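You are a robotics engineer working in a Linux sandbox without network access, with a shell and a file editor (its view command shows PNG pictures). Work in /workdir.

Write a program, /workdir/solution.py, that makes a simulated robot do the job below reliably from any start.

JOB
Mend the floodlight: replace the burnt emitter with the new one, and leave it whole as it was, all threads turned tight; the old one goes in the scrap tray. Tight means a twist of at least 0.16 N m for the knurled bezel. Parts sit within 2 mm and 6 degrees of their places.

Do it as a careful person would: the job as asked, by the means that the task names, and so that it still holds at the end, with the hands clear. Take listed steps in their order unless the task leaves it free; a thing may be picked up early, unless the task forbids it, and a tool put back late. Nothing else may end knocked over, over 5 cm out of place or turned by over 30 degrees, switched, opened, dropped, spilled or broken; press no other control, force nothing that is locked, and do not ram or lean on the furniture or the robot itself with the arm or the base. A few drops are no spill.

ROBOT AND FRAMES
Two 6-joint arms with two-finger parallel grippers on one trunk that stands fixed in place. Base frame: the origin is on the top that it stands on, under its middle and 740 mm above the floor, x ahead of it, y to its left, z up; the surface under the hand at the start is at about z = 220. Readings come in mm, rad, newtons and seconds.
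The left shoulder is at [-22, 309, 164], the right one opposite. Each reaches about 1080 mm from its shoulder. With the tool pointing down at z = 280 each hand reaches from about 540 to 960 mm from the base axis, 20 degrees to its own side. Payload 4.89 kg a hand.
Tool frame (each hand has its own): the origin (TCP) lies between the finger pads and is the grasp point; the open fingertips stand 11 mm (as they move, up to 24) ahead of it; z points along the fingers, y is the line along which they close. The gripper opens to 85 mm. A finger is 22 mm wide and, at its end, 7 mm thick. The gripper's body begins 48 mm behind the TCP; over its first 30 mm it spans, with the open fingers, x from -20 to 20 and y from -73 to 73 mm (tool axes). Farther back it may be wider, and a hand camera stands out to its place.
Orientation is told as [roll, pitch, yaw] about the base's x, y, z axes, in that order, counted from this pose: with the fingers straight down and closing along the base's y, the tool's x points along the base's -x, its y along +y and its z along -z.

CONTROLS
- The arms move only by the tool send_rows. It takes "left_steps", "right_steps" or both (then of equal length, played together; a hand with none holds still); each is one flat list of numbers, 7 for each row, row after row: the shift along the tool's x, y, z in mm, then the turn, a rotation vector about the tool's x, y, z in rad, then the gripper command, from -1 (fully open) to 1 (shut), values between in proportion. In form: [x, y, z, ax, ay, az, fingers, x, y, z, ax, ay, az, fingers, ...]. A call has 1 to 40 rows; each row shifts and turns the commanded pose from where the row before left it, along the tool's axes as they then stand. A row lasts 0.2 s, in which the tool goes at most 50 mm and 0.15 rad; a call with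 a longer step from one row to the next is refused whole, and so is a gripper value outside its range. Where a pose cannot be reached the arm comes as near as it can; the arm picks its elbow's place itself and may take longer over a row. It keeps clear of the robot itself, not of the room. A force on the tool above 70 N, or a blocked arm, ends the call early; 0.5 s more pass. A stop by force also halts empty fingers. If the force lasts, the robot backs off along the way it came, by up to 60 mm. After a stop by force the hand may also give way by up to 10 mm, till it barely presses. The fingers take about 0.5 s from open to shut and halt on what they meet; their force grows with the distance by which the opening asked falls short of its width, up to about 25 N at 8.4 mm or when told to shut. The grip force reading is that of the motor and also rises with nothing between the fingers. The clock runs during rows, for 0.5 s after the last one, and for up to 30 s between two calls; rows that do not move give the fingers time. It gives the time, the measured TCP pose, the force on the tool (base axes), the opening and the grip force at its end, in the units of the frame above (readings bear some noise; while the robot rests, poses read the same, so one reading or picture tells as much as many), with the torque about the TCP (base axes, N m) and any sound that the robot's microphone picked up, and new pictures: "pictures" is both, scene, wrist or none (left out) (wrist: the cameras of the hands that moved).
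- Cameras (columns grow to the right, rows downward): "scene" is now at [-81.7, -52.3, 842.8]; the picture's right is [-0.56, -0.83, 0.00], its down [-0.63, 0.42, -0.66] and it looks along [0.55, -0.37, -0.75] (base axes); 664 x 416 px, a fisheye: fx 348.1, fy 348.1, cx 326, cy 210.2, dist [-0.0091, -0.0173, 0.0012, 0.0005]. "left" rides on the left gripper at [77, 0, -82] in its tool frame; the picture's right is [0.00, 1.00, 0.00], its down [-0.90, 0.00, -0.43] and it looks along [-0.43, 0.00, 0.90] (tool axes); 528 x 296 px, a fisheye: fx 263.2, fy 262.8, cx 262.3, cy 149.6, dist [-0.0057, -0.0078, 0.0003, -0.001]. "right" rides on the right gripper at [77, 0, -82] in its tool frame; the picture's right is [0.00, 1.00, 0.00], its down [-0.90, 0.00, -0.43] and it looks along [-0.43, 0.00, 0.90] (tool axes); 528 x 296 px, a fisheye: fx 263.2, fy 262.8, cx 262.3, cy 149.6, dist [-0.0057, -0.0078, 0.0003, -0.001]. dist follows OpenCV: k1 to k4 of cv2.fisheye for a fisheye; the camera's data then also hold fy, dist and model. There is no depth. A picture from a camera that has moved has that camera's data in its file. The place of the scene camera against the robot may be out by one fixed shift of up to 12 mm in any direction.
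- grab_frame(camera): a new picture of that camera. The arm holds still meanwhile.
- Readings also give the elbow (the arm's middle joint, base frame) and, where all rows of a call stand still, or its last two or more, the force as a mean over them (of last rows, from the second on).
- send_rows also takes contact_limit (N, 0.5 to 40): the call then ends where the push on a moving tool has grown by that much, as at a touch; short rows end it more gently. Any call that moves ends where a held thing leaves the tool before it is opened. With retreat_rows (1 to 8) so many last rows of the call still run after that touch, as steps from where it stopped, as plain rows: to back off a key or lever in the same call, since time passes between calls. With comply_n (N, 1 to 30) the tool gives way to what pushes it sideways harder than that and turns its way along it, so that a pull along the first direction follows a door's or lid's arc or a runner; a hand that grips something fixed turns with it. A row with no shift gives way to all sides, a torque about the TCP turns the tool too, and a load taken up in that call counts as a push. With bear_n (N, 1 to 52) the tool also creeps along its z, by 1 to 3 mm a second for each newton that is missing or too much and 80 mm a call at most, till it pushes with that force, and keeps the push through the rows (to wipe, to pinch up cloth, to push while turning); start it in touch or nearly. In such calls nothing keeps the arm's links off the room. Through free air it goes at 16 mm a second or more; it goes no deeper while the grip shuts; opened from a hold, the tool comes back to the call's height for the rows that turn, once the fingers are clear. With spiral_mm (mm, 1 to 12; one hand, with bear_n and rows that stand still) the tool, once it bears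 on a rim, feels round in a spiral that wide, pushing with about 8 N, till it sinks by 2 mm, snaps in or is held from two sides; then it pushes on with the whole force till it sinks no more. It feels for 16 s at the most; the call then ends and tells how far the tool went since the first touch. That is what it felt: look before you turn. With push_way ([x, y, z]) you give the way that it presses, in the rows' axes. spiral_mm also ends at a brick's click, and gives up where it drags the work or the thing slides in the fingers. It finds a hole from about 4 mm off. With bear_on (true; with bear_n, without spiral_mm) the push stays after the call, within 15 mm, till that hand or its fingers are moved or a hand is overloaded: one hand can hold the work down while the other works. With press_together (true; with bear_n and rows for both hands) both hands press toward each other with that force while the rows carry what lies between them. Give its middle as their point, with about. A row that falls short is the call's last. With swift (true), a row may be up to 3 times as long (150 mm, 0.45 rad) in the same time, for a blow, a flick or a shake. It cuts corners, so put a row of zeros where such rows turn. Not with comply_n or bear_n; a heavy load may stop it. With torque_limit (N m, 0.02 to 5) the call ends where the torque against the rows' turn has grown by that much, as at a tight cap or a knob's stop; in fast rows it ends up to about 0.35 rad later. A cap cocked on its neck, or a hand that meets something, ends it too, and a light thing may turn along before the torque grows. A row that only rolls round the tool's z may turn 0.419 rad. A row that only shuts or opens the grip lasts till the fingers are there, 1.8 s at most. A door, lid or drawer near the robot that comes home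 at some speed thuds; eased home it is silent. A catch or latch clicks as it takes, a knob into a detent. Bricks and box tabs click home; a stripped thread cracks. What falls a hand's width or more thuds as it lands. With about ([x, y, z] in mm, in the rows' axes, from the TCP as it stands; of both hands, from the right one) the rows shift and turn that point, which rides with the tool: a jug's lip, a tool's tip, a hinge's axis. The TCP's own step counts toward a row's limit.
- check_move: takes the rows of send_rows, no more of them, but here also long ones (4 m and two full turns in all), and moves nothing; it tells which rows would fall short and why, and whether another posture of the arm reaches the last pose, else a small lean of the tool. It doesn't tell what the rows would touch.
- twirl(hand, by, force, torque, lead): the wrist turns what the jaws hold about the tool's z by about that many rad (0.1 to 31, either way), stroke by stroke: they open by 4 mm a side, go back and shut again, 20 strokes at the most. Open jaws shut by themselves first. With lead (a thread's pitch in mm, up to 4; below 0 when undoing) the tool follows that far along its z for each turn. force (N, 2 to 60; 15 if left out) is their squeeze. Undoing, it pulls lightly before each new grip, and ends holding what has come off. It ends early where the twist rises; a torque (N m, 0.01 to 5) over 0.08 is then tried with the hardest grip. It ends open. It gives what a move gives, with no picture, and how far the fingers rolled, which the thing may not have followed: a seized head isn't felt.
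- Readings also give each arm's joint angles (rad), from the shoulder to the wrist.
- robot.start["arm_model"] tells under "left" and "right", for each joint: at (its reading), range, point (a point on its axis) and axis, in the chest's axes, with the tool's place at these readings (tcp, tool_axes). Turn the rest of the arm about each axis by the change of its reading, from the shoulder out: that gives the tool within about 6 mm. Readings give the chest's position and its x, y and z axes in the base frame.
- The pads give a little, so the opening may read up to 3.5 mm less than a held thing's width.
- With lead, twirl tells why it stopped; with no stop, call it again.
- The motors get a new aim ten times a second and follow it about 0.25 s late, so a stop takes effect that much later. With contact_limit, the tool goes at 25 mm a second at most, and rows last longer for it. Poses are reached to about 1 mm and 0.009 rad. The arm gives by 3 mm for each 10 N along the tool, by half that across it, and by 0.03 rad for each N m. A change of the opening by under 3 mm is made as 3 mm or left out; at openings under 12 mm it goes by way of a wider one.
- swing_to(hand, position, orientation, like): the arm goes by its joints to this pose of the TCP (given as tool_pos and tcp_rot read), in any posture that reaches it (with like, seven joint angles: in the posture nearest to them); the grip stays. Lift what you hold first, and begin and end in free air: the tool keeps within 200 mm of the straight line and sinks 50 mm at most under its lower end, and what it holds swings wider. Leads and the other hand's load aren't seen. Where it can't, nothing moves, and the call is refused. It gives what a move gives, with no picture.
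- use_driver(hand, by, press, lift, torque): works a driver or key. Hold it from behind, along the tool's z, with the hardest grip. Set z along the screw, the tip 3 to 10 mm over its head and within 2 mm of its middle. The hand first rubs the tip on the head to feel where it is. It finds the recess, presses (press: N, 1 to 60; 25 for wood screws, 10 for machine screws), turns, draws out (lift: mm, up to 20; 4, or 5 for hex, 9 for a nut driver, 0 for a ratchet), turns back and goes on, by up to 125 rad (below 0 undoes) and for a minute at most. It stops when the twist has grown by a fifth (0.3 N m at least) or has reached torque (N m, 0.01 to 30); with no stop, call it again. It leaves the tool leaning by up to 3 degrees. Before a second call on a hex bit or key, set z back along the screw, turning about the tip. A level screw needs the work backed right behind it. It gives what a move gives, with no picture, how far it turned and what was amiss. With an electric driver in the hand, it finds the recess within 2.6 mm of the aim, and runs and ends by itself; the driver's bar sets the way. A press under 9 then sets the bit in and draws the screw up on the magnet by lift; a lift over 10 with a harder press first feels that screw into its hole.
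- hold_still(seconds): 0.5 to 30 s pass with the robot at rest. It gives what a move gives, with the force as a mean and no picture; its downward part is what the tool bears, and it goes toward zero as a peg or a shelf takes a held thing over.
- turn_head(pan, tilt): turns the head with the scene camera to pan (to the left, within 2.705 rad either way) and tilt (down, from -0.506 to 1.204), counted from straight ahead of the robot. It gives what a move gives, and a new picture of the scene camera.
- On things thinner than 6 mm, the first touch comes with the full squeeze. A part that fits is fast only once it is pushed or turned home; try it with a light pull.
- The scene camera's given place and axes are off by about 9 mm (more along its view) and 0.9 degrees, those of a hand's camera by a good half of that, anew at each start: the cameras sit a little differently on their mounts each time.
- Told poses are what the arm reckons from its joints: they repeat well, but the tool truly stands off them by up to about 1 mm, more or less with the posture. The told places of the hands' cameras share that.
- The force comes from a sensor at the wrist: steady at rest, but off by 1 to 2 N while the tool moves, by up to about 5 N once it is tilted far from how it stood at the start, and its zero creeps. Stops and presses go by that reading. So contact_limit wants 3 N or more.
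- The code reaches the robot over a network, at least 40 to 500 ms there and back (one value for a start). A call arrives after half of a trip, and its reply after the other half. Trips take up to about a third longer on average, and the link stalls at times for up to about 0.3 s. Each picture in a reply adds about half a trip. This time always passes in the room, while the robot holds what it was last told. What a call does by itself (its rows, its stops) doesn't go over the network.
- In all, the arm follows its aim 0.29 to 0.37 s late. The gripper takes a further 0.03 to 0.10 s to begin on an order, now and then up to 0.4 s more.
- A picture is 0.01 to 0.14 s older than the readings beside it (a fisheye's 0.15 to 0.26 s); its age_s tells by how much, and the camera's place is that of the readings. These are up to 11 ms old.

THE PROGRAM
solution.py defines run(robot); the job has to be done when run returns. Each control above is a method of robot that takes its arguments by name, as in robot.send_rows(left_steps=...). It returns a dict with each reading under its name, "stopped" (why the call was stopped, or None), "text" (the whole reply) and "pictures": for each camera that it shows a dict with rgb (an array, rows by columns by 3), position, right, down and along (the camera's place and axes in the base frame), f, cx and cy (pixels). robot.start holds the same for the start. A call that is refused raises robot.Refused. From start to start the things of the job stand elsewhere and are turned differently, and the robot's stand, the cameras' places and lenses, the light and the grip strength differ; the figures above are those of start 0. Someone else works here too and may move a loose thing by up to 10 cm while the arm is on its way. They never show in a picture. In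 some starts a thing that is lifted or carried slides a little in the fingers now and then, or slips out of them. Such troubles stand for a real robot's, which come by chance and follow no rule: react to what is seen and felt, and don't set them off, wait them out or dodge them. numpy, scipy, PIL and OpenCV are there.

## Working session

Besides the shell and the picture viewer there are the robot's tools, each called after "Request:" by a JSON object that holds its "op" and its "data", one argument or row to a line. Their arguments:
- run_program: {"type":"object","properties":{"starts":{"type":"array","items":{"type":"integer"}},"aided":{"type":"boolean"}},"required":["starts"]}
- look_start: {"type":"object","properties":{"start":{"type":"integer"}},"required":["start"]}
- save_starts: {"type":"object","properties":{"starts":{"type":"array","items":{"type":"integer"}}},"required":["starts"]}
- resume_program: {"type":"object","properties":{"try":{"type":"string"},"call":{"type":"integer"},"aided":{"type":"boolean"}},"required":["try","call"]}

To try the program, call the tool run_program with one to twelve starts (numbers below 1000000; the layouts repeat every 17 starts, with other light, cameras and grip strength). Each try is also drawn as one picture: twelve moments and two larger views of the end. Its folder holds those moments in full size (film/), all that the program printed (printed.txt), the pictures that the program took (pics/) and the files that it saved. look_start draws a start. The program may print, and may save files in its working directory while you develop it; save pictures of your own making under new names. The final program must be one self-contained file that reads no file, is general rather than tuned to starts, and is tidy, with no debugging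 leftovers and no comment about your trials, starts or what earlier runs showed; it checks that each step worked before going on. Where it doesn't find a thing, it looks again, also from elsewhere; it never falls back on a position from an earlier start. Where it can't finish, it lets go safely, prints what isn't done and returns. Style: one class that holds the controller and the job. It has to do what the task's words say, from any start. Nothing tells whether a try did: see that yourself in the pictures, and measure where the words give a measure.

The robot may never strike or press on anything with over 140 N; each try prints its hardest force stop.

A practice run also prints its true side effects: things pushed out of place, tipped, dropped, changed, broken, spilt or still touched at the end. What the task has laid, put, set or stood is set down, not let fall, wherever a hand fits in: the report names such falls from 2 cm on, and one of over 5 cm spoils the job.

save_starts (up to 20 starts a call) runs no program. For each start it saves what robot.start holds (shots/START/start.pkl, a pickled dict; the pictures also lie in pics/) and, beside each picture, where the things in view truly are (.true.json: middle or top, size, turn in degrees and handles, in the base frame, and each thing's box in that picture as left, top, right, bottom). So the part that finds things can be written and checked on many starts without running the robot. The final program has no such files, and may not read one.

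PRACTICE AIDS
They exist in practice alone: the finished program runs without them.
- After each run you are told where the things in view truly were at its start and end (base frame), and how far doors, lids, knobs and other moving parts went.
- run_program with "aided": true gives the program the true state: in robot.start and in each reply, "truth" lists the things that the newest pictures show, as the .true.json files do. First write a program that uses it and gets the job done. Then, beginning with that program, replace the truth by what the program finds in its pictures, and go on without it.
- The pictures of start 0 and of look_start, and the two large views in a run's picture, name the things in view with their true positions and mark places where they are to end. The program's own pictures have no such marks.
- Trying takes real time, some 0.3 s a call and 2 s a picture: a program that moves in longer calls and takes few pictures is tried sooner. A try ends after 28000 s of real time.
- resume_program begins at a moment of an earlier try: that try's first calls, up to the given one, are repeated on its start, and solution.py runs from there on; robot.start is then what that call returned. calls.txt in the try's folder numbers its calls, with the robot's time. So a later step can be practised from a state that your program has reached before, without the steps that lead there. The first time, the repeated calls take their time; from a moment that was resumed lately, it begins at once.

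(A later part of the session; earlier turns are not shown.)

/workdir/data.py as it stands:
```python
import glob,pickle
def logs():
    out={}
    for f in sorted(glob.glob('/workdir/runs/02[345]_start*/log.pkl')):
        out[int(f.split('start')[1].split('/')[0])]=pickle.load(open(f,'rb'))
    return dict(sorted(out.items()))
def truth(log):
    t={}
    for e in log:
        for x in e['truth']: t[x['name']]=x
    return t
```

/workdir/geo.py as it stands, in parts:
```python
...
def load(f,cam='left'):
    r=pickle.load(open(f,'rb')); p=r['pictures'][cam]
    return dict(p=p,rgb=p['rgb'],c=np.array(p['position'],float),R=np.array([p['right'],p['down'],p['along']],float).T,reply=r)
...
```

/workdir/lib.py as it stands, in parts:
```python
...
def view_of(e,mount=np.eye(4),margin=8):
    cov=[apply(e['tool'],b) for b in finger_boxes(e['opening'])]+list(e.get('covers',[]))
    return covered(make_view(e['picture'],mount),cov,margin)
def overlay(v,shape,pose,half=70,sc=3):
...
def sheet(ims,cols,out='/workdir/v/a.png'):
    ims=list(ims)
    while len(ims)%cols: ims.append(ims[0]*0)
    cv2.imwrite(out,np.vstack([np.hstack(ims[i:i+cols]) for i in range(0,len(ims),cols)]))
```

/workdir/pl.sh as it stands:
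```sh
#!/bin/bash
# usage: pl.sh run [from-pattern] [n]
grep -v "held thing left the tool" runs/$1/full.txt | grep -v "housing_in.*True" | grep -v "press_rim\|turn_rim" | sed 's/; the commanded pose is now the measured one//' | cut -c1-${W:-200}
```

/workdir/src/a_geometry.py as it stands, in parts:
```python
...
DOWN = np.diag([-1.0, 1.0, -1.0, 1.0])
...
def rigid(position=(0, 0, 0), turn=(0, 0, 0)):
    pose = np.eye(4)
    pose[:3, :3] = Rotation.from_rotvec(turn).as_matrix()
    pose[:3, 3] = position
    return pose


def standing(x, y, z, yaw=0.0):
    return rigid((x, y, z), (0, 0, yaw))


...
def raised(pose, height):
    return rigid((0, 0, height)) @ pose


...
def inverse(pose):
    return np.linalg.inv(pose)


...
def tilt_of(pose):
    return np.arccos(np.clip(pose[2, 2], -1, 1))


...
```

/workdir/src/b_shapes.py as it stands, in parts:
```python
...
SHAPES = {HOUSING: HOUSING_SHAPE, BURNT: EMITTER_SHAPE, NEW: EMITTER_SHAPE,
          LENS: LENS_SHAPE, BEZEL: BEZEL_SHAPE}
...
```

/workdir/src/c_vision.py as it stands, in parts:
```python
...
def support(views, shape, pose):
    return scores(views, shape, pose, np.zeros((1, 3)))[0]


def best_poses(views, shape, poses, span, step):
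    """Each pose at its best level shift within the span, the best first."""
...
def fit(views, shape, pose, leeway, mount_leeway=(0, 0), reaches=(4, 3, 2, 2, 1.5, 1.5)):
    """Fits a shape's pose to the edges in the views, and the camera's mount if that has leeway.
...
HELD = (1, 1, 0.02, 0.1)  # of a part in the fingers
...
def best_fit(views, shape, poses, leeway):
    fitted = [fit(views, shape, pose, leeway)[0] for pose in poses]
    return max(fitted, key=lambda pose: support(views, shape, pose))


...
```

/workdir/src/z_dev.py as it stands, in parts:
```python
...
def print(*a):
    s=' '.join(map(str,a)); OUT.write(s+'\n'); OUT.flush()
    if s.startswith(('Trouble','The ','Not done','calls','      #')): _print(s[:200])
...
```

```bash
cd /workdir && W=170 ./pl.sh 043_start10 | sed -n 61,80p; cat show.py zoom.py lib.py; cat x.sh xbase.py
```

```text
#287 p54 485s touch_down(<[ 222.3 -221.9   97.9] y-37.4 t177.7>) -> 1.20 z99.1 F[0.2, 0.8, 0.0] T0.02 w8.1
#289 p54 487s seat(new emitter) -> None 
#297 p56 497s locate(new emitter) -> <[ 220.3 -221.9   69.1] y-147.9 t0.2> flo[222,-223,39]-148/0 knu[116,-174,16]-125/0 len[277,-120,6]-85/0 bur[233,-395,12]-148/0 emi[2
#303 p58 505s locate(lens plate) -> <[ 275.4 -119.9   -0. ] y-85.8 t1.2> flo[222,-223,39]-148/0 knu[116,-174,16]-125/0 len[277,-120,6]-85/0 bur[233,-395,12]-148/0 emi[222
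#311 p59 521s close_on(lens plate, <[ 275.4 -119.9   -0. ] y-85.8 t1.2>) -> None z22.6 F[-0.4, 0.3, -0.4] T0.01 w48.1
#312 p59 523s ease_up() -> None z28.4 F[-0.5, 0.3, -0.7] T-0.01 w48.1
#312 p59 523s take(lens plate) -> None 
#316 p60 529s look_past_load() -> view <[  1.3  -1.4 -23.4] y-10.1 t0.8>
#318 p61 532s look_past_load() -> view <[  1.3  -1.3 -23.6] y-9.9 t0.6>
#322 p61 543s touch_down(<[ 221.9 -222.4   96.1] y-154.7 t179.4>) -> -0.07 z96.0 F[-0.2, 0.1, 0.0] T0.01 w47.5
#324 p61 545s seat(lens plate) -> None 
#332 p63 555s locate(lens plate) -> <[ 220.  -223.2   72.1] y-147.9 t0.7> flo[222,-223,39]-148/0 knu[116,-174,16]-125/0 len[222,-223,78]-148/0 bur[233,-395,12]-148/0 emi[
#338 p65 563s locate(bezel) -> <[ 114.3 -173.9   -0.2] y-139.9 t0.9> flo[222,-223,39]-148/0 knu[116,-174,16]-125/0 len[222,-223,78]-148/0 bur[233,-395,12]-148/0 emi[222,-
#346 p66 578s close_on(bezel, <[ 114.3 -173.9   -0.2] y-139.9 t0.9>) -> None z28.6 F[-0.2, 0.4, -0.3] T0.02 w59.7
#347 p66 581s ease_up() -> None z33.8 F[0.0, 0.4, -1.5] T0.0 w59.7
#347 p66 581s take(bezel) -> None 
#351 p67 586s look_past_load() -> view <[  0.4  -0.6 -28.4] y-101.5 t0.2>
#353 p68 589s look_past_load() -> view <[  0.   -0.4 -28.2] y-101.5 t0.2>
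#353 p68 589s housing_in([2], 0) -> False <[ 219.9 -222.7    0. ] y-148.1 t0.0>
#353 seat(bezel) !! the housing has been moved | 
import sys,pickle,glob,cv2,numpy as np
run=glob.glob(f'runs/{sys.argv[1]}*')[0]
L=pickle.load(open(run+'/log.pkl','rb'))
idx=[int(a) for a in sys.argv[2:]]
ims=[]
for i in idx:
    e=L[i-1]; im=e['picture']['rgb'][...,::-1].copy()
    cv2.putText(im,f"p{i} #{e['call']} {e['tag']}",(4,12),0,0.4,(0,0,255),1); ims.append(im)
cols=2 if len(ims)<=4 else 3
while len(ims)%cols: ims.append(ims[0]*0)
cv2.imwrite('v/a.png',np.vstack([np.hstack(ims[i:i+cols]) for i in range(0,len(ims),cols)]))
import sys,pickle,glob,cv2,numpy as np
# zoom.py run:idx,idx ... ; crops around the fingers
ims=[]
box=(190,130,340,290)
for a in sys.argv[1:]:
    if a.startswith('box='): box=tuple(map(int,a[4:].split(','))); continue
    r,ix=a.split(':')
    L=pickle.load(open(glob.glob(f'runs/{r}')[0]+'/log.pkl','rb'))
    for i in map(int,ix.split(',')):
        e=L[i-1]; im=e['picture']['rgb'][box[1]:box[3],box[0]:box[2],::-1]
        im=(255*(im/255.)**0.7).astype(np.uint8)
        im=cv2.resize(im,None,fx=400/im.shape[1],fy=400/im.shape[1],interpolation=cv2.INTER_CUBIC)
        cv2.putText(im,f"{r} p{i} {e['tag'][-22:]}",(4,12),0,0.45,(0,0,255),1); ims.append(im)
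        print(r,i,e['tool'][:3,3].round(1),[(t['name'][:4],t['centre'],t['tilt']) for t in e['truth'] if t['name'] in('lens plate','burnt emitter')])
cols=4
while len(ims)%cols: ims.append(ims[0]*0)
cv2.imwrite('v/a.png',np.vstack([np.hstack(ims[i:i+cols]) for i in range(0,len(ims),cols)]))
for f in 'a_geometry b_shapes c_vision d_bench'.split(): exec(compile(open(f'/workdir/src/{f}.py').read(),f,'exec'))
import data,pickle,time
def view_of(e,mount=np.eye(4),margin=8):
    cov=[apply(e['tool'],b) for b in finger_boxes(e['opening'])]+list(e.get('covers',[]))
    return covered(make_view(e['picture'],mount),cov,margin)
def overlay(v,shape,pose,half=70,sc=3):
    _,uv,n=edges_in(v,shape,pose)
    c=project(v,apply(pose,shape.edges[:,:3].mean(0))).astype(int)-half
    c=np.clip(c,-290,500)
    pad=np.pad(v.image.astype(np.uint8),((300,400),(300,400),(0,0)))
    im=cv2.resize(pad[300+c[1]:300+c[1]+2*half,300+c[0]:300+c[0]+2*half],None,fx=sc,fy=sc,interpolation=cv2.INTER_CUBIC)[...,::-1].copy()
    if len(uv):
        off,w=edge_offsets(v,uv,n,1.5)
        for p,o,ww in zip(uv,off,w):
            q=(p-c+.5)*sc-.5
            cv2.circle(im,(int(q[0]*16),int(q[1]*16)),12,(0,255,0) if abs(o)<.6 and ww>.4 else (0,0,255),-1,cv2.LINE_AA,4)
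    return im
def sheet(ims,cols,out='/workdir/v/a.png'):
    ims=list(ims)
    while len(ims)%cols: ims.append(ims[0]*0)
    cv2.imwrite(out,np.vstack([np.hstack(ims[i:i+cols]) for i in range(0,len(ims),cols)]))
#!/bin/bash
cd /workdir; cat src/[a-g]_*.py xbase.py exp.py > solution.py; python3 -m py_compile solution.py
np.set_printoptions(suppress=True, linewidth=200, precision=1)
def T(j,tag='',names=('lens plate','burnt emitter')):
    r=j.robot.grab_frame(camera='left')
    print(tag,j.tool()[:3,3].round(1),'F',j.reading['left_force'],'w',j.opening(),[(t['name'][:4],t['centre'],t['yaw'],t['tilt']) for t in r.get('truth',[]) if t['name'] in names])
```

View /workdir/runs/043_start7/film.png

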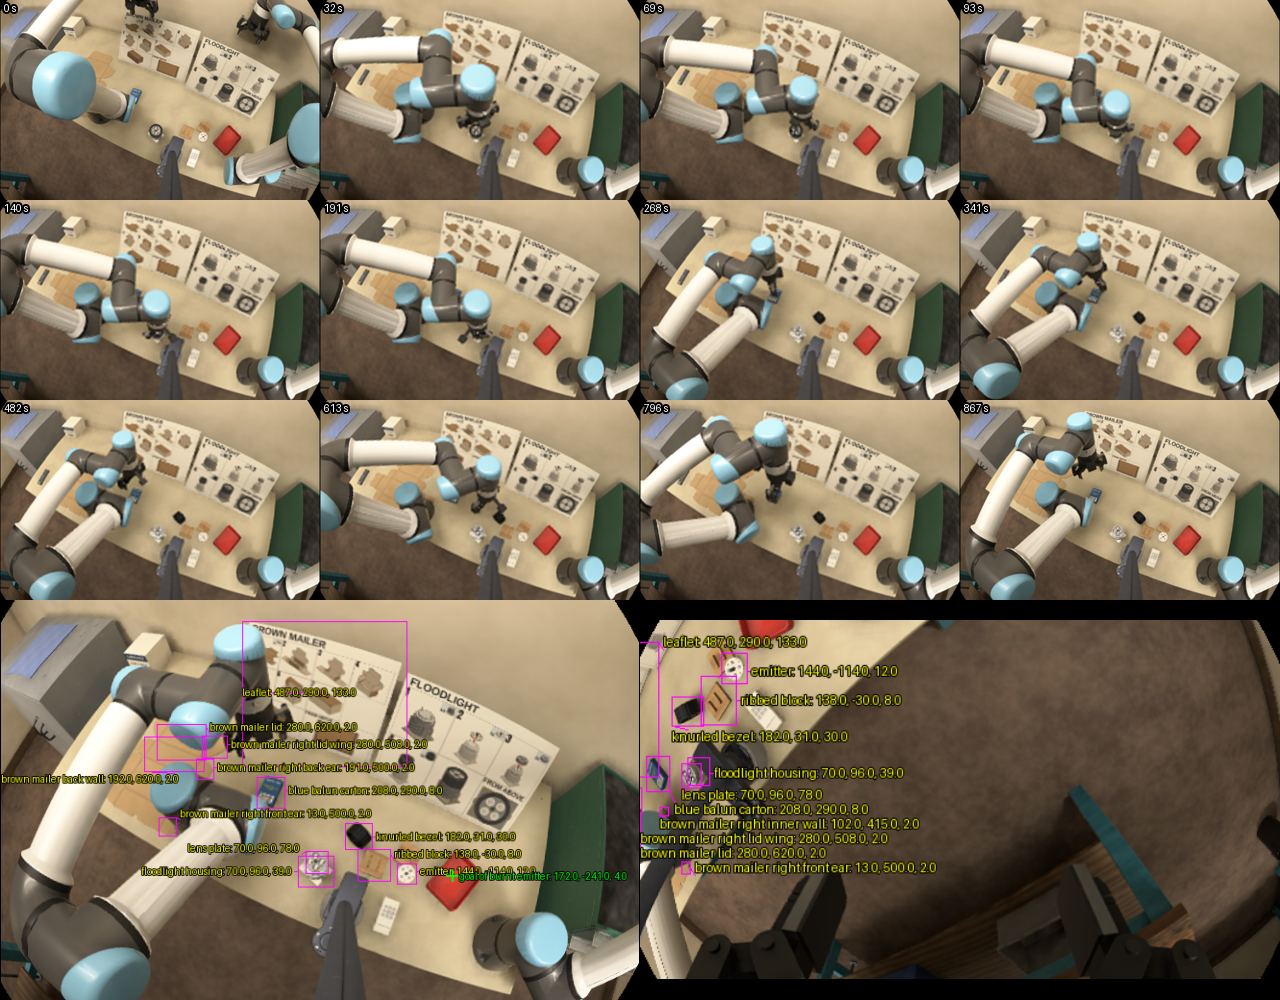

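```bash
cd /workdir && cat > t9.py <<'E'
from lib import *
import sys,glob
np.set_printoptions(suppress=True,precision=1,linewidth=200)
L=pickle.load(open(glob.glob(f'runs/{sys.argv[1]}')[0]+'/log.pkl','rb'))
P={p.name:p for p in SHAPES}
ims=[]
for i in map(int,sys.argv[2:]):
    e=L[i-1]; n=L[i] if i<len(L) else e
    v=view_of(e,e['mount'],3)
    part=P[e['held']]
    hold=n['hold'] if n['held']==e['held'] else e['hold']
    pose=e['tool']@hold
    print(i,e['tool'][:3,3],np.degrees(tilt_of(e['tool']@DOWN)).round(1),(DOWN@hold)[:3,3],support([v],SHAPES[part],pose).round(2),[(t['name'][:4],t['centre'],t['yaw'],t['tilt']) for t in e['truth'] if t['name'] in('emitter','knurled bezel','floodlight housing')])
    ims.append(overlay(v,SHAPES[part],pose,half=75,sc=3))
sheet(ims,3)
E
python3 t9.py 043_start10 41 50 51 52 53 54
```

```text
41 [ 231.  -394.1  124.7] 0.4 [  0.5   0.  -29.3] 0.35 [('floo', [222.0, -223.0, 39.0], -148.0, 0), ('emit', [195.0, -117.0, 8.0], 40.0, 0), ('knur', [116.0, -174.0, 16.0], -125.0, 0)]
50 [ 239.4 -189.8  138.6] 0.2 [  1.2   1.9 -31.4] 0.55 [('floo', [222.0, -223.0, 39.0], -148.0, 0), ('emit', [240.0, -190.0, 117.0], -148.0, 0), ('knur', [116.0, -174.0, 16.0], -125.0, 0)]
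51 [ 220.2 -223.4  138.8] 0.3 [  0.9   2.2 -31.2] 0.52 [('floo', [222.0, -223.0, 39.0], -148.0, 0), ('emit', [220.0, -223.0, 117.0], -147.0, 0), ('knur', [116.0, -174.0, 16.0], -125.0, 0)]
52 [ 220.2 -224.4  140. ] 0.3 [  0.5   2.3 -30.9] 0.52 [('floo', [222.0, -223.0, 39.0], -148.0, 0), ('emit', [220.0, -224.0, 118.0], -148.0, 1), ('knur', [116.0, -174.0, 16.0], -125.0, 0)]
53 [ 221.  -224.2  139.6] 0.3 [ -1.1   1.6 -28.5] 0.52 [('floo', [222.0, -223.0, 39.0], -148.0, 0), ('emit', [221.0, -224.0, 118.0], -147.0, 1), ('knur', [116.0, -174.0, 16.0], -125.0, 0)]
54 [ 219.8 -224.   139.6] 0.1 [ -1.1   1.6 -28.5] 0.51 [('floo', [222.0, -223.0, 39.0], -148.0, 0), ('emit', [220.0, -224.0, 118.0], -147.0, 1), ('knur', [116.0, -174.0, 16.0], -125.0, 0)]
```

View /workdir/v/a.png

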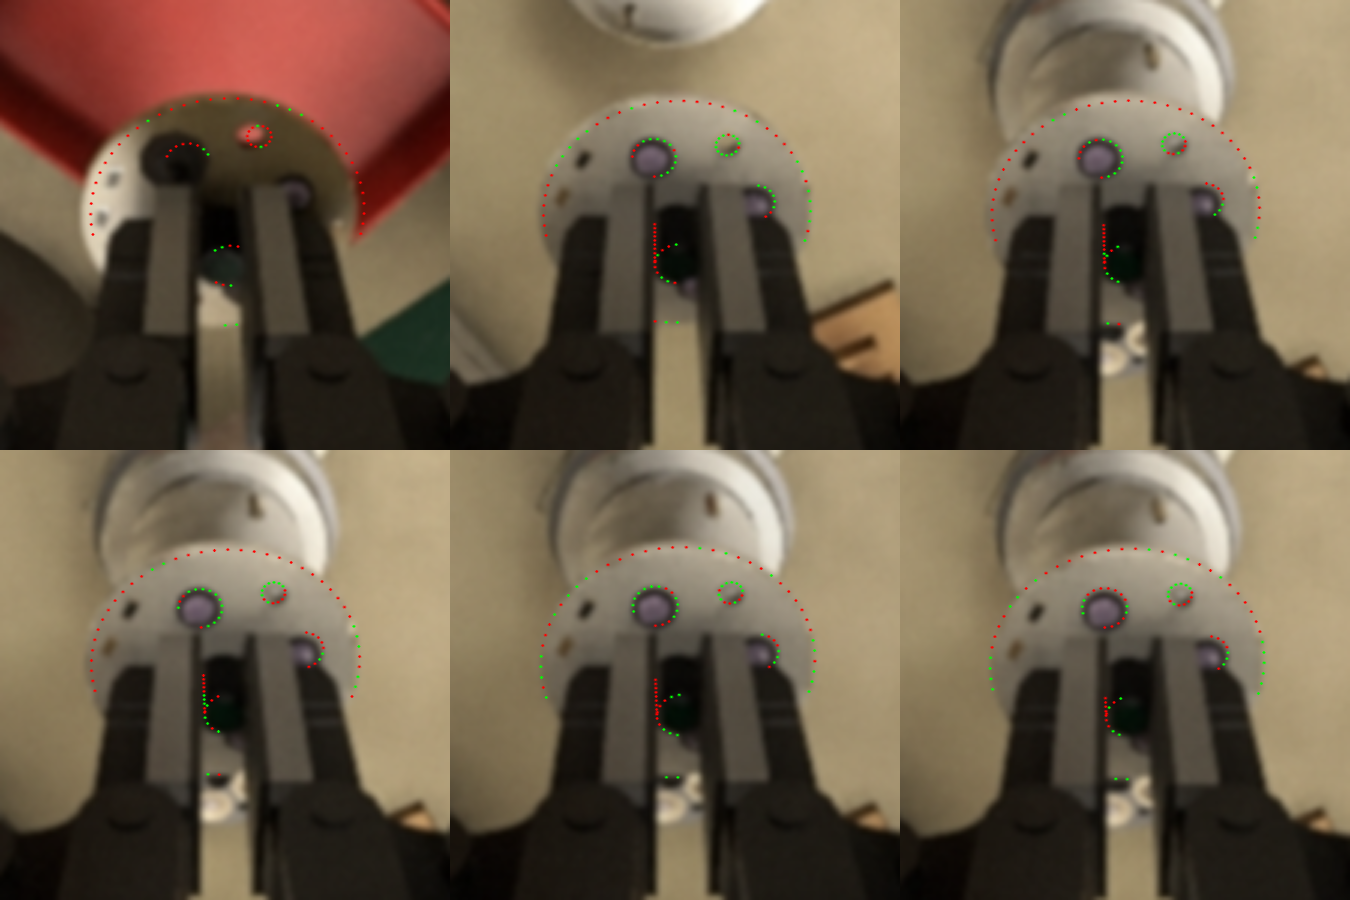

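```bash
cd /workdir && python3 - <<'E'
import pickle,glob,numpy as np
np.set_printoptions(suppress=True,precision=2,linewidth=200)
s=pickle.load(open(sorted(glob.glob('shots/*/start.pkl'))[0],'rb'))
m=s['arm_model']['left']
for k,v in m.items(): print(k,np.array(v).tolist())
print(s['left_tool_pos'],s['chest position'])
E
cat > t10.py <<'E'
from lib import *
import sys,glob
np.set_printoptions(suppress=True,precision=1,linewidth=200)
P={p.name:p for p in SHAPES}
TN={'bezel':'knurled bezel','lens plate':'lens plate','burnt emitter':'burnt emitter','new emitter':'emitter'}
for run in sorted(glob.glob('runs/04[23]*')+glob.glob('runs/030*')+glob.glob('runs/028*')):
    try: L=pickle.load(open(run+'/log.pkl','rb'))
    except Exception: continue
    prev=None
    for i,e in enumerate(L):
        if not e['tag'].endswith('look_past_load'): prev=None; continue
        part=P[e['held']]; shape=SHAPES[part]
        t=[t for t in e['truth'] if t['name']==TN[part.name]]
        if not t: continue
        tz=e['tool'][2,3]-(t[0]['centre'][2]-{'bezel':16,'lens plate':5.5}.get(part.name,7.5))
        v=view_of(e,e['mount'],3)
        hold=e['hold'] if prev is None else prev
        prev=hold
        out=[]
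        for z in (0,-3,-6,3):
            g=[raised(e['tool']@hold@standing(0,0,0,y),z) for y in (0,-.12,.12)]
            p=best_fit([v],shape,g[:1]+best_poses([v],shape,g,6,1.5)[:1],HELD)
            h=inverse(e['tool'])@p
            out.append(f"{h[2,3]-tz:+5.1f}/{support([v],shape,p):.2f}")
        print(run[5:],i+1,part.name[:5],f"true {tz:.1f} prior {hold[2,3]-tz:+.1f} |",' '.join(out))
E
python3 t10.py
```

```text
at [0.63216, 0.28239, 0.0, 1.37008, 1.65248, 1.57097, 0.63146]
range [[-2.96706, 2.96706], [-1.65806, 1.95477], [0.0, 0.0], [0.03491, 2.86234], [-1.15192, 4.76475], [-2.96706, 2.96706], [-3.05433, 3.05433]]
point [[60.0, 420.0, 0.0], [-21.5, 308.7, 0.0], [-21.5, 308.7, 0.0], [151.4, 344.4, 408.2], [466.6, 113.5, 376.3], [391.5, 11.1, 376.3], [472.2, -48.0, 276.3]]
axis [[0.0, 0.0, -1.0], [0.5909, 0.8067, 0.0], [0.0, 0.0, 0.0], [0.5909, 0.8067, 0.0], [-0.5909, -0.8067, 0.0], [0.8068, -0.5909, 0.0001], [-0.0001, 0.0, 1.0]]
slides [False, False, False, False, False, False, False]
tcp [472.2, -48.0, 134.2]
tool_axes [[-1.0, 0.0006, -0.0001], [0.0006, 1.0, 0.0], [0.0001, 0.0, -1.0]]
[472.2, -48.2, 298.2] [0.1, 0.2, 164.0]
028_start11 20 bezel true 29.0 prior -0.1 |  -0.8/0.81  +0.2/0.81  +3.8/0.48  -1.3/0.80
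028_start11 26 lens  true 23.9 prior -0.8 |  -0.9/0.87  -0.3/0.87  +2.8/0.73  -1.5/0.86
028_start11 33 burnt true 28.7 prior -0.1 |  -0.2/0.63  +2.8/0.61  +4.9/0.54  -2.2/0.60
028_start11 42 new e true 29.5 prior -0.7 |  -1.0/0.71  +0.2/0.65  +3.9/0.48  -2.8/0.71
028_start11 43 new e true 29.3 prior -0.5 |  -0.7/0.56  +0.9/0.52  +5.2/0.34  -2.0/0.58
028_start11 49 lens  true 23.2 prior +0.3 |  +0.0/0.76  +0.7/0.76  +6.1/0.42  -0.7/0.76
028_start11 50 lens  true 23.3 prior +0.2 |  -0.2/0.78  +0.6/0.78  +3.4/0.64  -0.8/0.78
028_start11 56 bezel true 28.8 prior -0.6 |  -0.4/0.76  -0.0/0.76  +3.5/0.56  -0.6/0.76
028_start11 57 bezel true 28.7 prior -0.5 |  -0.4/0.75  -0.1/0.75  +4.2/0.48  -1.5/0.73
030_start10 26 bezel true 28.3 prior +0.4 |  -0.1/0.83  +0.2/0.83  +7.4/0.46  -0.3/0.82
030_start10 38 lens  true 24.6 prior -0.9 |  -1.3/0.81  -0.2/0.80  +3.8/0.71  -3.0/0.82
030_start10 39 lens  true 24.5 prior -0.8 |  -1.0/0.81  -0.0/0.81  +3.8/0.71  -2.5/0.82
030_start10 40 lens  true 24.4 prior -0.7 |  -1.2/0.81  -0.1/0.81  +3.8/0.70  -2.7/0.81
030_start10 41 lens  true 24.0 prior -0.3 |  -0.7/0.78  +0.2/0.78  +4.0/0.71  -1.6/0.78
030_start14 20 bezel true 28.6 prior -0.4 |  -0.3/0.81  +0.1/0.81  +4.3/0.52  -0.9/0.81
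030_start14 32 lens  true 24.2 prior -0.5 |  -0.5/0.72  +0.5/0.71  +2.8/0.63  -1.3/0.73
030_start14 33 lens  true 23.7 prior +0.0 |  -0.0/0.72  +1.1/0.72  +3.4/0.64  -0.8/0.71
030_start3 20 bezel true 28.0 prior +0.4 |  -0.0/0.84  +0.5/0.83  +4.9/0.53  -0.3/0.83
030_start3 32 lens  true 23.7 prior +0.1 |  +0.2/0.78  +1.0/0.78  +1.8/0.77  -0.7/0.79
030_start3 33 lens  true 24.7 prior -0.9 |  -0.4/0.76  +0.1/0.76  +0.9/0.76  -1.6/0.75
030_start3 34 lens  true 23.8 prior -0.0 |  +0.2/0.75  +0.8/0.75  +2.6/0.73  -0.8/0.74
030_start6 32 bezel true 28.8 prior -0.2 |  -0.3/0.82  -0.2/0.83  +6.7/0.46  -0.6/0.81
030_start6 38 lens  true 24.0 prior -1.0 |  -0.5/0.81  -0.2/0.81  +1.5/0.78  -1.1/0.80
030_start6 45 burnt true 29.0 prior -0.1 |  -0.2/0.69  +1.0/0.70  +5.9/0.45  -1.3/0.66
030_start6 54 new e true 29.6 prior -1.1 |  -0.8/0.70  +0.7/0.66  +4.8/0.48  -2.3/0.68
030_start6 55 new e true 28.8 prior -0.3 |  -0.2/0.68  +1.1/0.70  +5.3/0.53  -1.4/0.65
030_start6 61 lens  true 23.8 prior -0.5 |  -0.7/0.78  -0.2/0.77  +1.6/0.71  -1.1/0.77
030_start6 62 lens  true 24.1 prior -0.8 |  -1.0/0.83  -0.5/0.83  +1.4/0.78  -1.5/0.83
030_start6 68 bezel true 29.1 prior -0.5 |  -0.1/0.70  +0.7/0.70  +3.4/0.43  -0.8/0.69
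030_start6 69 bezel true 29.3 prior -0.7 |  -0.9/0.76  -0.6/0.75  +3.3/0.46  -1.3/0.73
042_start3 20 bezel true 28.5 prior +0.1 |  -0.5/0.84  -0.2/0.84  +4.6/0.54  -0.9/0.84
042_start3 21 bezel true 34.3 prior -5.7 |  -1.2/0.85  -0.8/0.85  -0.3/0.87 -10.0/0.35
042_start3 27 lens  true 23.7 prior -0.4 |  -0.4/0.79  -0.1/0.79  +2.0/0.75  -1.2/0.78
042_start3 34 burnt true 29.1 prior -0.0 |  -0.5/0.71  +2.7/0.63  +6.1/0.57  -1.9/0.69
042_start3 43 new e true 33.9 prior -0.0 |  +0.0/0.55  +1.7/0.56  +6.0/0.46  -1.9/0.53
042_start3 44 new e true 34.7 prior -0.8 |  -0.8/0.57  +0.8/0.54  +4.6/0.49  -2.2/0.53
042_start3 60 lens  true 23.8 prior -0.2 |  -0.6/0.81  +0.0/0.80  +3.8/0.67  -1.4/0.81
042_start3 61 lens  true 23.0 prior +0.6 |  +0.1/0.78  +1.3/0.78  +4.0/0.70  -0.4/0.77
042_start3 67 bezel true 28.6 prior -0.8 |  -0.7/0.77  -0.4/0.77  +4.1/0.47  -1.3/0.75
042_start3 68 bezel true 28.8 prior -1.0 |  -0.8/0.76  -0.5/0.77  +4.7/0.50  -1.3/0.75
042_start4 20 bezel true 28.6 prior -0.3 |  -1.0/0.83  -0.2/0.82  +4.9/0.41  -1.2/0.82
042_start4 26 lens  true 23.5 prior -0.3 |  -0.5/0.78  +0.1/0.78  +2.0/0.74  -0.9/0.78
042_start4 33 burnt true 30.3 prior -0.4 |  -0.2/0.54  +2.9/0.54  +5.2/0.52  -2.6/0.47
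042_start4 42 new e true 29.3 prior -0.2 |  -0.1/0.57  +1.7/0.54  +5.8/0.46  -1.8/0.56
042_start4 43 new e true 29.5 prior -0.4 |  -0.6/0.65  +1.5/0.58  +5.5/0.57  -1.8/0.56
042_start4 49 lens  true 23.7 prior -0.8 |  -0.8/0.85  -0.2/0.84  +1.0/0.82  -1.5/0.84
042_start4 50 lens  true 23.6 prior -0.7 |  -0.9/0.82  -0.5/0.81  +1.6/0.79  -1.3/0.81
042_start4 56 bezel true 28.4 prior -0.3 |  -0.8/0.79  -0.2/0.78  +2.3/0.66  -1.4/0.77
042_start4 57 bezel true 28.4 prior -0.3 |  -0.9/0.77  +0.1/0.70  +2.5/0.62  -1.5/0.77
042_start8 20 bezel true 28.3 prior +0.2 |  -0.2/0.81  -0.0/0.81  +3.8/0.51  -0.6/0.80
042_start8 44 lens  true 24.2 prior -1.2 |  -0.6/0.69  +0.2/0.68  +2.7/0.61  -1.4/0.69
042_start8 51 burnt true 29.1 prior +0.0 |  -0.5/0.80  +0.5/0.80  +5.2/0.58  -1.4/0.78
042_start8 60 new e true 28.7 prior -0.1 |  -0.6/0.64  +1.9/0.56  +5.7/0.47  -1.8/0.65
042_start8 61 new e true 29.6 prior -1.0 |  -0.7/0.54  +1.3/0.53  +4.5/0.42  -3.3/0.54
042_start8 62 new e true 29.0 prior -0.4 |  +0.5/0.54  +2.0/0.54  +5.3/0.45  -3.1/0.56
042_start8 63 new e true 29.4 prior -0.8 |  -0.0/0.51  +1.7/0.53  +4.8/0.46  -3.3/0.57
042_start8 64 new e true 29.2 prior -0.6 |  -0.6/0.54  +2.0/0.52  +5.1/0.47  -3.1/0.55
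042_start8 70 lens  true 22.8 prior +0.6 |  -0.2/0.85  +1.0/0.83  +4.7/0.69  -1.2/0.85
042_start8 71 lens  true 23.7 prior -0.3 |  -0.7/0.84  -0.0/0.83  +3.6/0.71  -1.9/0.83
042_start8 77 bezel true 28.9 prior -0.7 |  -1.0/0.76  -0.8/0.77  +5.6/0.43  -1.3/0.76
042_start8 78 bezel true 28.4 prior -0.2 |  -1.2/0.75  -0.4/0.73  +3.0/0.52  -1.6/0.74
042_start9 20 bezel true 29.1 prior -0.9 |  -0.8/0.81  -0.5/0.80  +2.3/0.65  -1.3/0.80
042_start9 38 lens  true 23.1 prior -0.5 |  -0.3/0.79  +0.3/0.78  +2.3/0.74  -1.0/0.79
042_start9 45 burnt true 28.6 prior +0.0 |  -0.5/0.71  +3.0/0.61  +5.9/0.61  -2.2/0.69
042_start9 54 new e true 28.8 prior +0.4 |  -0.4/0.41  +3.0/0.32  +6.4/0.31  -2.4/0.39
042_start9 55 new e true 28.7 prior +0.5 |  -0.4/0.39  +3.4/0.30  +6.4/0.27  -2.2/0.45
042_start9 61 lens  true 23.0 prior -0.2 |  -1.2/0.82  -0.6/0.82  +3.4/0.62  -2.0/0.82
042_start9 62 lens  true 22.8 prior +0.0 |  -1.0/0.82  -0.5/0.81  +3.5/0.61  -1.7/0.82
042_start9 68 bezel true 28.7 prior -0.1 |  -0.3/0.81  +0.1/0.79  +3.7/0.59  -0.9/0.80
042_start9 69 bezel true 28.7 prior -0.1 |  -0.3/0.77  +0.1/0.75  +3.6/0.53  -1.1/0.77
043_start0 20 bezel true 28.0 prior +0.4 |  -0.3/0.85  +0.1/0.84  +4.1/0.61  -1.0/0.84
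043_start0 30 lens  true 24.4 prior -0.5 |  -0.3/0.77  +0.3/0.77  +2.3/0.74  -1.0/0.77
043_start0 37 burnt true 30.1 prior -0.4 |  -0.9/0.72  +1.1/0.70  +4.5/0.58  -3.0/0.73
043_start0 46 new e true 33.9 prior +0.3 |  -0.9/0.73  +2.6/0.63  +6.5/0.43  -2.5/0.72
043_start0 47 new e true 34.0 prior +0.2 |  -0.3/0.76  +2.3/0.71  +5.7/0.52  -2.2/0.76
043_start0 53 lens  true 22.6 prior +0.4 |  -0.3/0.84  +0.3/0.85  +3.3/0.79  -0.8/0.85
043_start0 54 lens  true 23.3 prior -0.3 |  -0.9/0.77  +0.2/0.77  +3.3/0.71  -1.6/0.78
043_start0 60 bezel true 28.2 prior +0.2 |  -0.8/0.82  +0.2/0.81  +3.1/0.64  -1.7/0.81
043_start0 61 bezel true 28.4 prior -0.0 |  -1.3/0.79  -0.7/0.79  +4.3/0.53  -2.1/0.79
043_start1 20 bezel true 29.4 prior -0.8 |  -0.9/0.79  -0.3/0.80  +0.5/0.79  -1.5/0.77
043_start1 26 lens  true 24.1 prior -0.5 |  -1.2/0.80  +0.3/0.78  +2.9/0.71  -1.9/0.80
043_start1 33 burnt true 28.5 prior +0.2 |  -0.0/0.72  +3.1/0.65  +5.8/0.64  -1.3/0.69
043_start1 42 new e true 34.9 prior -6.1 |  -3.7/0.68  -1.6/0.69  -0.2/0.67  -8.7/0.39
043_start1 43 new e true 34.9 prior -6.1 |  -3.9/0.63  -1.6/0.71  -0.5/0.73  -8.5/0.42
043_start1 49 lens  true 23.5 prior -0.5 |  -0.8/0.85  -0.2/0.85  +1.9/0.82  -1.4/0.85
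043_start1 50 lens  true 23.4 prior -0.4 |  -0.6/0.83  -0.1/0.83  +1.9/0.80  -1.4/0.82
043_start1 51 lens  true 23.3 prior -0.3 |  -0.4/0.83  +0.3/0.83  +2.1/0.81  -1.2/0.83
043_start1 52 lens  true 23.6 prior -0.6 |  -0.7/0.83  -0.0/0.84  +1.9/0.80  -1.5/0.83
043_start1 53 lens  true 23.7 prior -0.7 |  -0.7/0.83  -0.1/0.83  +2.1/0.79  -1.6/0.82
043_start1 54 lens  true 27.4 prior -4.4 |  -1.9/0.79  -1.0/0.81  +0.1/0.82  -5.2/0.73
043_start1 60 bezel true 28.0 prior +0.3 |  +0.2/0.78  +0.6/0.78  +2.0/0.73  -0.4/0.77
043_start1 61 bezel true 28.5 prior -0.2 |  -0.4/0.75  +0.0/0.75  +4.3/0.44  -1.0/0.76
043_start10 20 bezel true 29.2 prior -0.1 |  -0.4/0.83  +0.1/0.83  +6.5/0.48  -0.6/0.82
043_start10 30 lens  true 23.6 prior -0.5 |  +0.4/0.68  +1.1/0.68  +2.8/0.67  -1.3/0.68
043_start10 34 lens  true 23.6 prior +0.1 |  +0.5/0.69  +0.9/0.69  +3.4/0.66  -0.6/0.69
043_start10 41 burnt true 28.2 prior +1.1 |  +0.5/0.71  +3.7/0.66  +6.7/0.61  -1.0/0.70
043_start10 50 new e true 29.1 prior +0.0 |  +0.3/0.53  +2.3/0.55  +5.9/0.44  -2.3/0.49
043_start10 51 new e true 29.3 prior -0.2 |  -0.0/0.47  +2.7/0.47  +5.8/0.40  -2.5/0.46
043_start10 52 new e true 29.5 prior -0.4 |  -0.1/0.54  +2.5/0.49  +5.9/0.46  -3.0/0.42
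043_start10 53 new e true 29.1 prior +0.0 |  +0.0/0.47  +3.2/0.47  +6.2/0.43  -2.7/0.45
043_start10 54 new e true 29.1 prior +0.0 |  -0.1/0.49  +3.1/0.49  +6.0/0.43  -2.5/0.48
043_start10 60 lens  true 24.4 prior -1.7 |  -1.1/0.78  -0.1/0.78  +1.7/0.77  -2.1/0.79
043_start10 61 lens  true 23.8 prior -1.1 |  -0.5/0.74  +0.6/0.74  +2.4/0.72  -1.8/0.74
043_start10 67 bezel true 28.8 prior -0.0 |  -0.4/0.74  +0.4/0.74  +2.6/0.62  -0.9/0.74
043_start10 68 bezel true 28.1 prior +0.7 |  +0.0/0.74  +1.0/0.72  +4.9/0.50  -0.4/0.72
043_start10 69 bezel true 28.7 prior +0.1 |  -0.3/0.78  -0.0/0.77  +4.6/0.47  -1.0/0.78
043_start10 73 bezel true 27.8 prior -0.0 |  -0.1/0.72  +0.3/0.71  +3.7/0.62  -1.5/0.73
043_start10 74 bezel true 28.2 prior -0.4 |  -0.4/0.74  +0.1/0.72  +3.4/0.63  -0.9/0.74
043_start2 20 bezel true 29.3 prior -0.7 |  -0.9/0.81  -0.7/0.81  +3.6/0.49  -1.3/0.80
043_start2 30 lens  true 23.6 prior -0.3 |  +0.3/0.73  +0.9/0.73  +2.8/0.71  -0.6/0.71
043_start2 37 burnt true 29.8 prior -0.1 |  -0.4/0.78  +1.6/0.75  +5.2/0.60  -1.7/0.74
043_start2 46 new e true 29.0 prior -0.1 |  -0.4/0.53  +1.6/0.48  +5.7/0.42  -1.8/0.52
043_start2 47 new e true 29.3 prior -0.4 |  -0.3/0.60  +0.9/0.60  +5.6/0.51  -1.8/0.57
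043_start2 53 lens  true 23.3 prior -0.0 |  -0.2/0.78  +0.2/0.78  +2.2/0.74  -1.0/0.79
043_start2 54 lens  true 23.9 prior -0.6 |  -0.5/0.71  +0.3/0.71  +2.9/0.62  -1.5/0.70
043_start2 60 bezel true 28.7 prior -0.4 |  -0.9/0.64  -0.3/0.67  +4.7/0.45  -1.3/0.63
043_start2 61 bezel true 28.6 prior -0.3 |  -0.2/0.72  +0.4/0.72  +4.8/0.43  -0.6/0.71
043_start5 20 bezel true 28.0 prior -0.3 |  -0.7/0.77  -0.1/0.77  +3.2/0.57  -1.3/0.78
043_start5 26 lens  true 22.9 prior +0.1 |  -0.2/0.85  +0.9/0.84  +3.8/0.69  -0.8/0.85
043_start5 33 burnt true 28.8 prior +0.0 |  -0.3/0.64  +2.3/0.64  +5.8/0.52  -2.1/0.58
043_start5 42 new e true 34.8 prior -0.5 |  -0.4/0.64  +1.4/0.65  +4.5/0.52  -2.3/0.64
043_start5 43 new e true 34.9 prior -0.6 |  +0.2/0.63  +1.4/0.63  +4.0/0.58  -2.5/0.61
043_start5 49 lens  true 23.9 prior -0.6 |  -0.5/0.78  +0.4/0.78  +2.6/0.76  -1.0/0.79
043_start5 50 lens  true 23.7 prior -0.4 |  -0.2/0.71  +1.0/0.69  +3.3/0.67  -1.0/0.71
043_start5 56 bezel true 28.6 prior -0.3 |  -1.1/0.80  -0.6/0.80  +3.0/0.57  -1.3/0.80
043_start5 57 bezel true 28.2 prior +0.1 |  -0.6/0.77  -0.2/0.76  +3.8/0.46  -1.1/0.77
```

```bash
cd /workdir && W=150 ./pl.sh 043_start1 | sed -n '/new emitter/,$p' | head -40; W=150 ./pl.sh 042_start8 | sed -n '/take(new emitter/,/seat(new/p'
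```

```text
#207 p40 324s locate(new emitter) -> <[  95.3 -177.3   -0. ] y-177.8 t0.7> flo[233,-243,39]-95/0 knu[294,-140,16]-80/0 len[168,-140,6]-94/0 bur[223,-3
#215 p41 337s close_on(new emitter, <[  95.3 -177.3   -0. ] y-177.8 t0.7>) -> None z28.8 F[-0.3, 0.4, 0.2] T0.0 w8.1
#216 p41 339s ease_up() -> None z35.2 F[-0.1, 0.4, -0.5] T-0.02 w8.1
#216 p41 339s take(new emitter) -> None 
#220 p42 345s look_past_load() -> view <[ -1.1   0.8 -33. ] y-26.6 t0.2>
#222 p43 347s look_past_load() -> view <[  0.5   0.8 -35.4] y-26.4 t0.2>
#226 p43 357s touch_down(<[ 232.9 -240.9  104.9] y-59.7 t179.8>) -> -1.11 z103.8 F[0.6, -0.1, 0.7] T0.01 w8.1
#228 p43 359s seat(new emitter) -> None 
#236 p45 368s locate(new emitter) -> <[ 232.8 -240.    69.6] y-95.1 t0.4> flo[233,-242,39]-95/0 knu[294,-140,16]-80/0 len[168,-140,6]-94/0 bur[223,-39
#242 p47 375s locate(lens plate) -> <[ 168.2 -138.2    0.3] y-94.7 t0.9> flo[233,-242,39]-95/0 knu[294,-140,16]-80/0 len[168,-140,6]-94/0 bur[223,-390
#250 p48 387s close_on(lens plate, <[ 168.2 -138.2    0.3] y-94.7 t0.9>) -> None z23.3 F[0.3, 0.4, 1.3] T0.01 w47.6
#251 p48 389s ease_up() -> None z28.9 F[0.3, -0.1, -0.8] T-0.03 w47.6
#251 p48 389s take(lens plate) -> None 
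#255 p49 394s look_past_load() -> view <[  0.1   0.8 -22.7] y-23.8 t0.6>
#257 p50 396s look_past_load() -> view <[  0.    0.9 -22.7] y-23.6 t0.9>
#261 p50 404s touch_down(<[ 232.6 -240.8   95.2] y45.8 t179.1>) -> 11.27 z106.5 F[-0.7, 0.1, 0.3] T-0.01 w47.6
#264 p51 407s look_past_load() -> view <[  0.2   0.7 -23. ] y-23.8 t0.9>
#268 p51 416s touch_down(<[ 232.4 -239.7   95.5] y45.0 t179.1>) -> 3.71 z99.2 F[-0.1, 0.2, 0.8] T0.0 w47.6
#271 p52 420s look_past_load() -> view <[  0.2   0.9 -23. ] y-23.9 t1.1>
#275 p52 427s touch_down(<[ 232.9 -241.4   95.5] y23.8 t178.9>) -> 11.33 z106.8 F[0.0, 0.3, 0.1] T0.01 w47.6
#278 p53 431s look_past_load() -> view <[  0.3   1.1 -23.1] y-23.8 t1.2>
#282 p53 437s touch_down(<[ 233.2 -240.2   95.6] y36.2 t178.8>) -> 14.58 z110.2 F[-0.3, -0.4, 0.6] T-0.02 w47.6
#285 p54 441s look_past_load() -> view <[  1.3   0.7 -27.7] y-26.5 t1.2>
#289 p54 451s touch_down(<[ 231.4 -240.2  100.2] y-47.4 t178.8>) -> -1.13 z99.1 F[0.2, -0.2, 0.9] T0.0 w47.6
#291 p54 453s seat(lens plate) -> None 
#299 p56 461s locate(lens plate) -> <[ 232.1 -239.2   72.5] y-95.4 t0.2> flo[232,-242,39]-95/0 knu[294,-140,16]-80/0 len[232,-241,78]-95/0 bur[223,-39
#305 p58 468s locate(bezel) -> <[ 294.6 -137.7    0.3] y-110.0 t0.7> flo[232,-242,39]-95/0 knu[294,-140,16]-80/0 len[232,-241,78]-95/0 bur[223,-390,12
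#313 p59 480s close_on(bezel, <[ 294.6 -137.7    0.3] y-110.0 t0.7>) -> None z28.6 F[0.6, -0.4, 0.3] T0.01 w59.1
#314 p59 482s ease_up() -> None z33.8 F[0.1, -0.4, -1.0] T-0.02 w59.1
#314 p59 482s take(bezel) -> None 
#318 p60 487s look_past_load() -> view <[  0.7   0.5 -28.2] y-38.1 t0.5>
#320 p61 490s look_past_load() -> view <[  0.5   0.8 -28.2] y-38.1 t0.3>
#324 p61 502s touch_down(<[ 231.  -239.8   88.2] y-168.0 t179.7>) -> 0.41 z88.6 F[-1.1, -0.9, 0.1] T0.02 w59.1
#326 p61 505s seat(bezel) -> None 
#334 p63 513s locate(bezel) -> <[ 231.9 -239.5   60.4] y-95.4 t0.5> flo[232,-242,39]-95/0 knu[232,-242,76]-80/0 len[231,-241,78]-95/0 bur[223,-390,12]
#385 p70 638s screw_down() -> None 
The bezel took 0.35 N m.
The floodlight is mended.
calls 395 checks 77 pics 71 flo[233,-242,39]-96/0 knu[233,-242,71]-180/0 len[233,-241,77]-97/0 bur[223,-390,12]-116/0 emi[233,-241,76]-97/0
#296 p59 501s take(new emitter) -> None 
#300 p60 508s look_past_load() -> view <[ -2.   -1.2 -28.1] y-15.3 t0.4>
#302 p61 510s look_past_load() -> view <[ -3.1  -1.2 -25.3] y-17.2 t0.3>
#306 p61 517s touch_down(<[ 162.4 -130.6   94.7] y-115.2 t179.7>) -> 12.35 z107.1 F[-0.3, -0.1, 0.4] T0.0 w7.9
#309 p62 521s look_past_load() -> view <[ -3.1  -1.4 -25.8] y-16.7 t0.3>
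#313 p62 531s touch_down(<[ 161.6 -130.1   95.3] y137.9 t179.7>) -> 2.87 z98.2 F[-0.3, -0.5, 0.9] T0.0 w7.9
#316 p63 534s look_past_load() -> view <[ -3.   -1.2 -26.3] y-15.8 t0.6>
#320 p63 542s touch_down(<[ 162.9 -131.    95.9] y21.1 t179.4>) -> 11.33 z107.2 F[-0.6, -0.3, 0.8] T0.01 w7.9
#323 p64 546s look_past_load() -> view <[ -2.9  -1.2 -26.9] y-16.1 t1.0>
#327 p64 555s touch_down(<[ 162.1 -129.5   96.5] y-25.3 t179.0>) -> 1.73 z98.2 F[-0.1, -0.4, 1.0] T0.01 w7.9
#329 p64 558s seat(new emitter) -> None 
```

```bash
cd /workdir && cp -r src src_v42 && cat ed.py && cat > t10.py <<'E'
from lib import *
import sys,glob
np.set_printoptions(suppress=True,precision=1,linewidth=200)
P={p.name:p for p in SHAPES}
TN={'bezel':'knurled bezel','lens plate':'lens plate','burnt emitter':'burnt emitter','new emitter':'emitter'}
def match_held(view, shape, tool, hold):
    def slid(depth):
        guesses = [tool @ rigid((0, 0, depth)) @ hold @ standing(0, 0, 0, yaw) for yaw in (0, -0.12, 0.12)]
        return best_fit([view], shape, guesses[:1] + best_poses([view], shape, guesses, 6, 1.5)[:1], (1.5, 0.2, 0.02, 0.1))
    def merit(depth, pose):
        return support([view], shape, pose) - 0.06 * abs((inverse(tool) @ pose - hold)[0, 3]) - 0.1 * (depth != 0)
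    c=[(merit(d,p),d,p) for d in (0,-3,3,4.5,6,7.5,10) for p in [slid(d)]]
    c.sort(key=lambda q:-q[0])
    return c
rows=[]
for run in sorted(glob.glob('runs/04[23]*')+glob.glob('runs/030*')+glob.glob('runs/028*')):
    try: L=pickle.load(open(run+'/log.pkl','rb'))
    except Exception: continue
    prev=None; corr=np.zeros(3)
    for i,e in enumerate(L):
        if e['tag'].endswith('take'):
            v=view_of(e,e['mount'],3)
            nxt=[q for q in L[i+1:] if q['held']]
            if nxt and nxt[0]['held'] in e['poses']:
                n=nxt[0]['held']; pose=e['poses'][n]
                seen=fit([v],SHAPES[P[n]],pose,(2,0,0,.05))[0]; corr=(seen-pose)[:3,3]@e['tool'][:3,:3]
        if not e['tag'].endswith('look_past_load'): prev=None; continue
        part=P[e['held']]; shape=SHAPES[part]
        t=[t for t in e['truth'] if t['name']==TN[part.name]]
        if not t: continue
        tz=e['tool'][2,3]-(t[0]['centre'][2]-{'bezel':16,'lens plate':5.5}.get(part.name,7.5))
        v=view_of(e,e['mount'],3)
        first=prev is None
        hold=rigid((corr[0],0,0))@e['hold'] if prev is None else prev
        c=match_held(v,shape,e['tool'],hold)
        prev=inverse(e['tool'])@c[0][2]
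        m0=[q for q in c if q[1]==0][0]; other=[q for q in c if q[1]!=0][0]
        dx=(inverse(e['tool'])@m0[2]-hold)[0,3]
        rows.append((first,dx,dx+corr[0],prev[2,3]-tz,c[0][1]))
        if c[0][1] or abs(prev[2,3]-tz)>1.2 or m0[0]-other[0]<0.07: print(run[5:],i+1,part.name[:5],f"true {tz:.1f} err {prev[2,3]-tz:+.1f} d {c[0][1]} dx0 {dx:+.1f} margin {m0[0]-other[0]:.2f}")
r=np.array(rows); f=(r[:,0]>0)&(r[:,4]==0)
print('dx with seen',r[f,1].mean(),r[f,1].std(),np.abs(r[f,1]).max(),'without',r[f,2].mean(),r[f,2].std(),np.abs(r[f,2]).max(),'z',r[:,3].mean(),r[:,3].std())
E
time python3 t10.py
```

```text
E_='src/e_motion.py'; F='src/f_looking.py'; G='src/g_job.py'; D='src/d_bench.py'; C='src/c_vision.py'; B='src/b_shapes.py'; A='src/a_geometry.py'; Z='src/z_dev.py'
def sub(f,a,b,c=1):
    s=open(f).read(); assert a in s,(f,a); open(f,'w').write(s.replace(a,b,c))
def between_(f,a,b,new):
    s=open(f).read(); i=s.index(a); k=s.index(b,i+1) if b else len(s); open(f,'w').write(s[:i]+new+s[k:])
028_start11 49 lens  true 23.2 err +0.2 d 0 dx0 -3.6 margin 0.01
030_start3 32 lens  true 23.7 err +2.9 d 3 dx0 +2.5 margin -0.01
030_start3 33 lens  true 24.7 err +1.7 d 0 dx0 -0.1 margin 0.21
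030_start3 34 lens  true 23.8 err +2.4 d 0 dx0 -0.1 margin 0.21
042_start3 21 bezel true 34.3 err +0.0 d 6 dx0 +2.4 margin -0.47
043_start0 46 new e true 33.9 err +0.3 d 0 dx0 -2.2 margin 0.01
043_start1 42 new e true 34.9 err +1.3 d 7.5 dx0 +3.1 margin -0.21
043_start1 43 new e true 34.9 err +1.3 d 0 dx0 -0.4 margin 0.14
043_start1 54 lens  true 27.4 err -1.3 d 3 dx0 +2.4 margin -0.09
043_start10 60 lens  true 24.4 err -1.6 d 0 dx0 -0.2 margin 0.24
043_start5 42 new e true 34.8 err -0.5 d 0 dx0 +2.8 margin 0.02
dx with seen -0.07841357489676816 0.9385154360030363 3.5978476843359055 without -0.09374339775280033 1.0388579369593378 4.133950519410121 z -0.24673574869915554 0.6175530704921341
real	0m24.138s
user	0m22.547s
sys	0m0.346s
```

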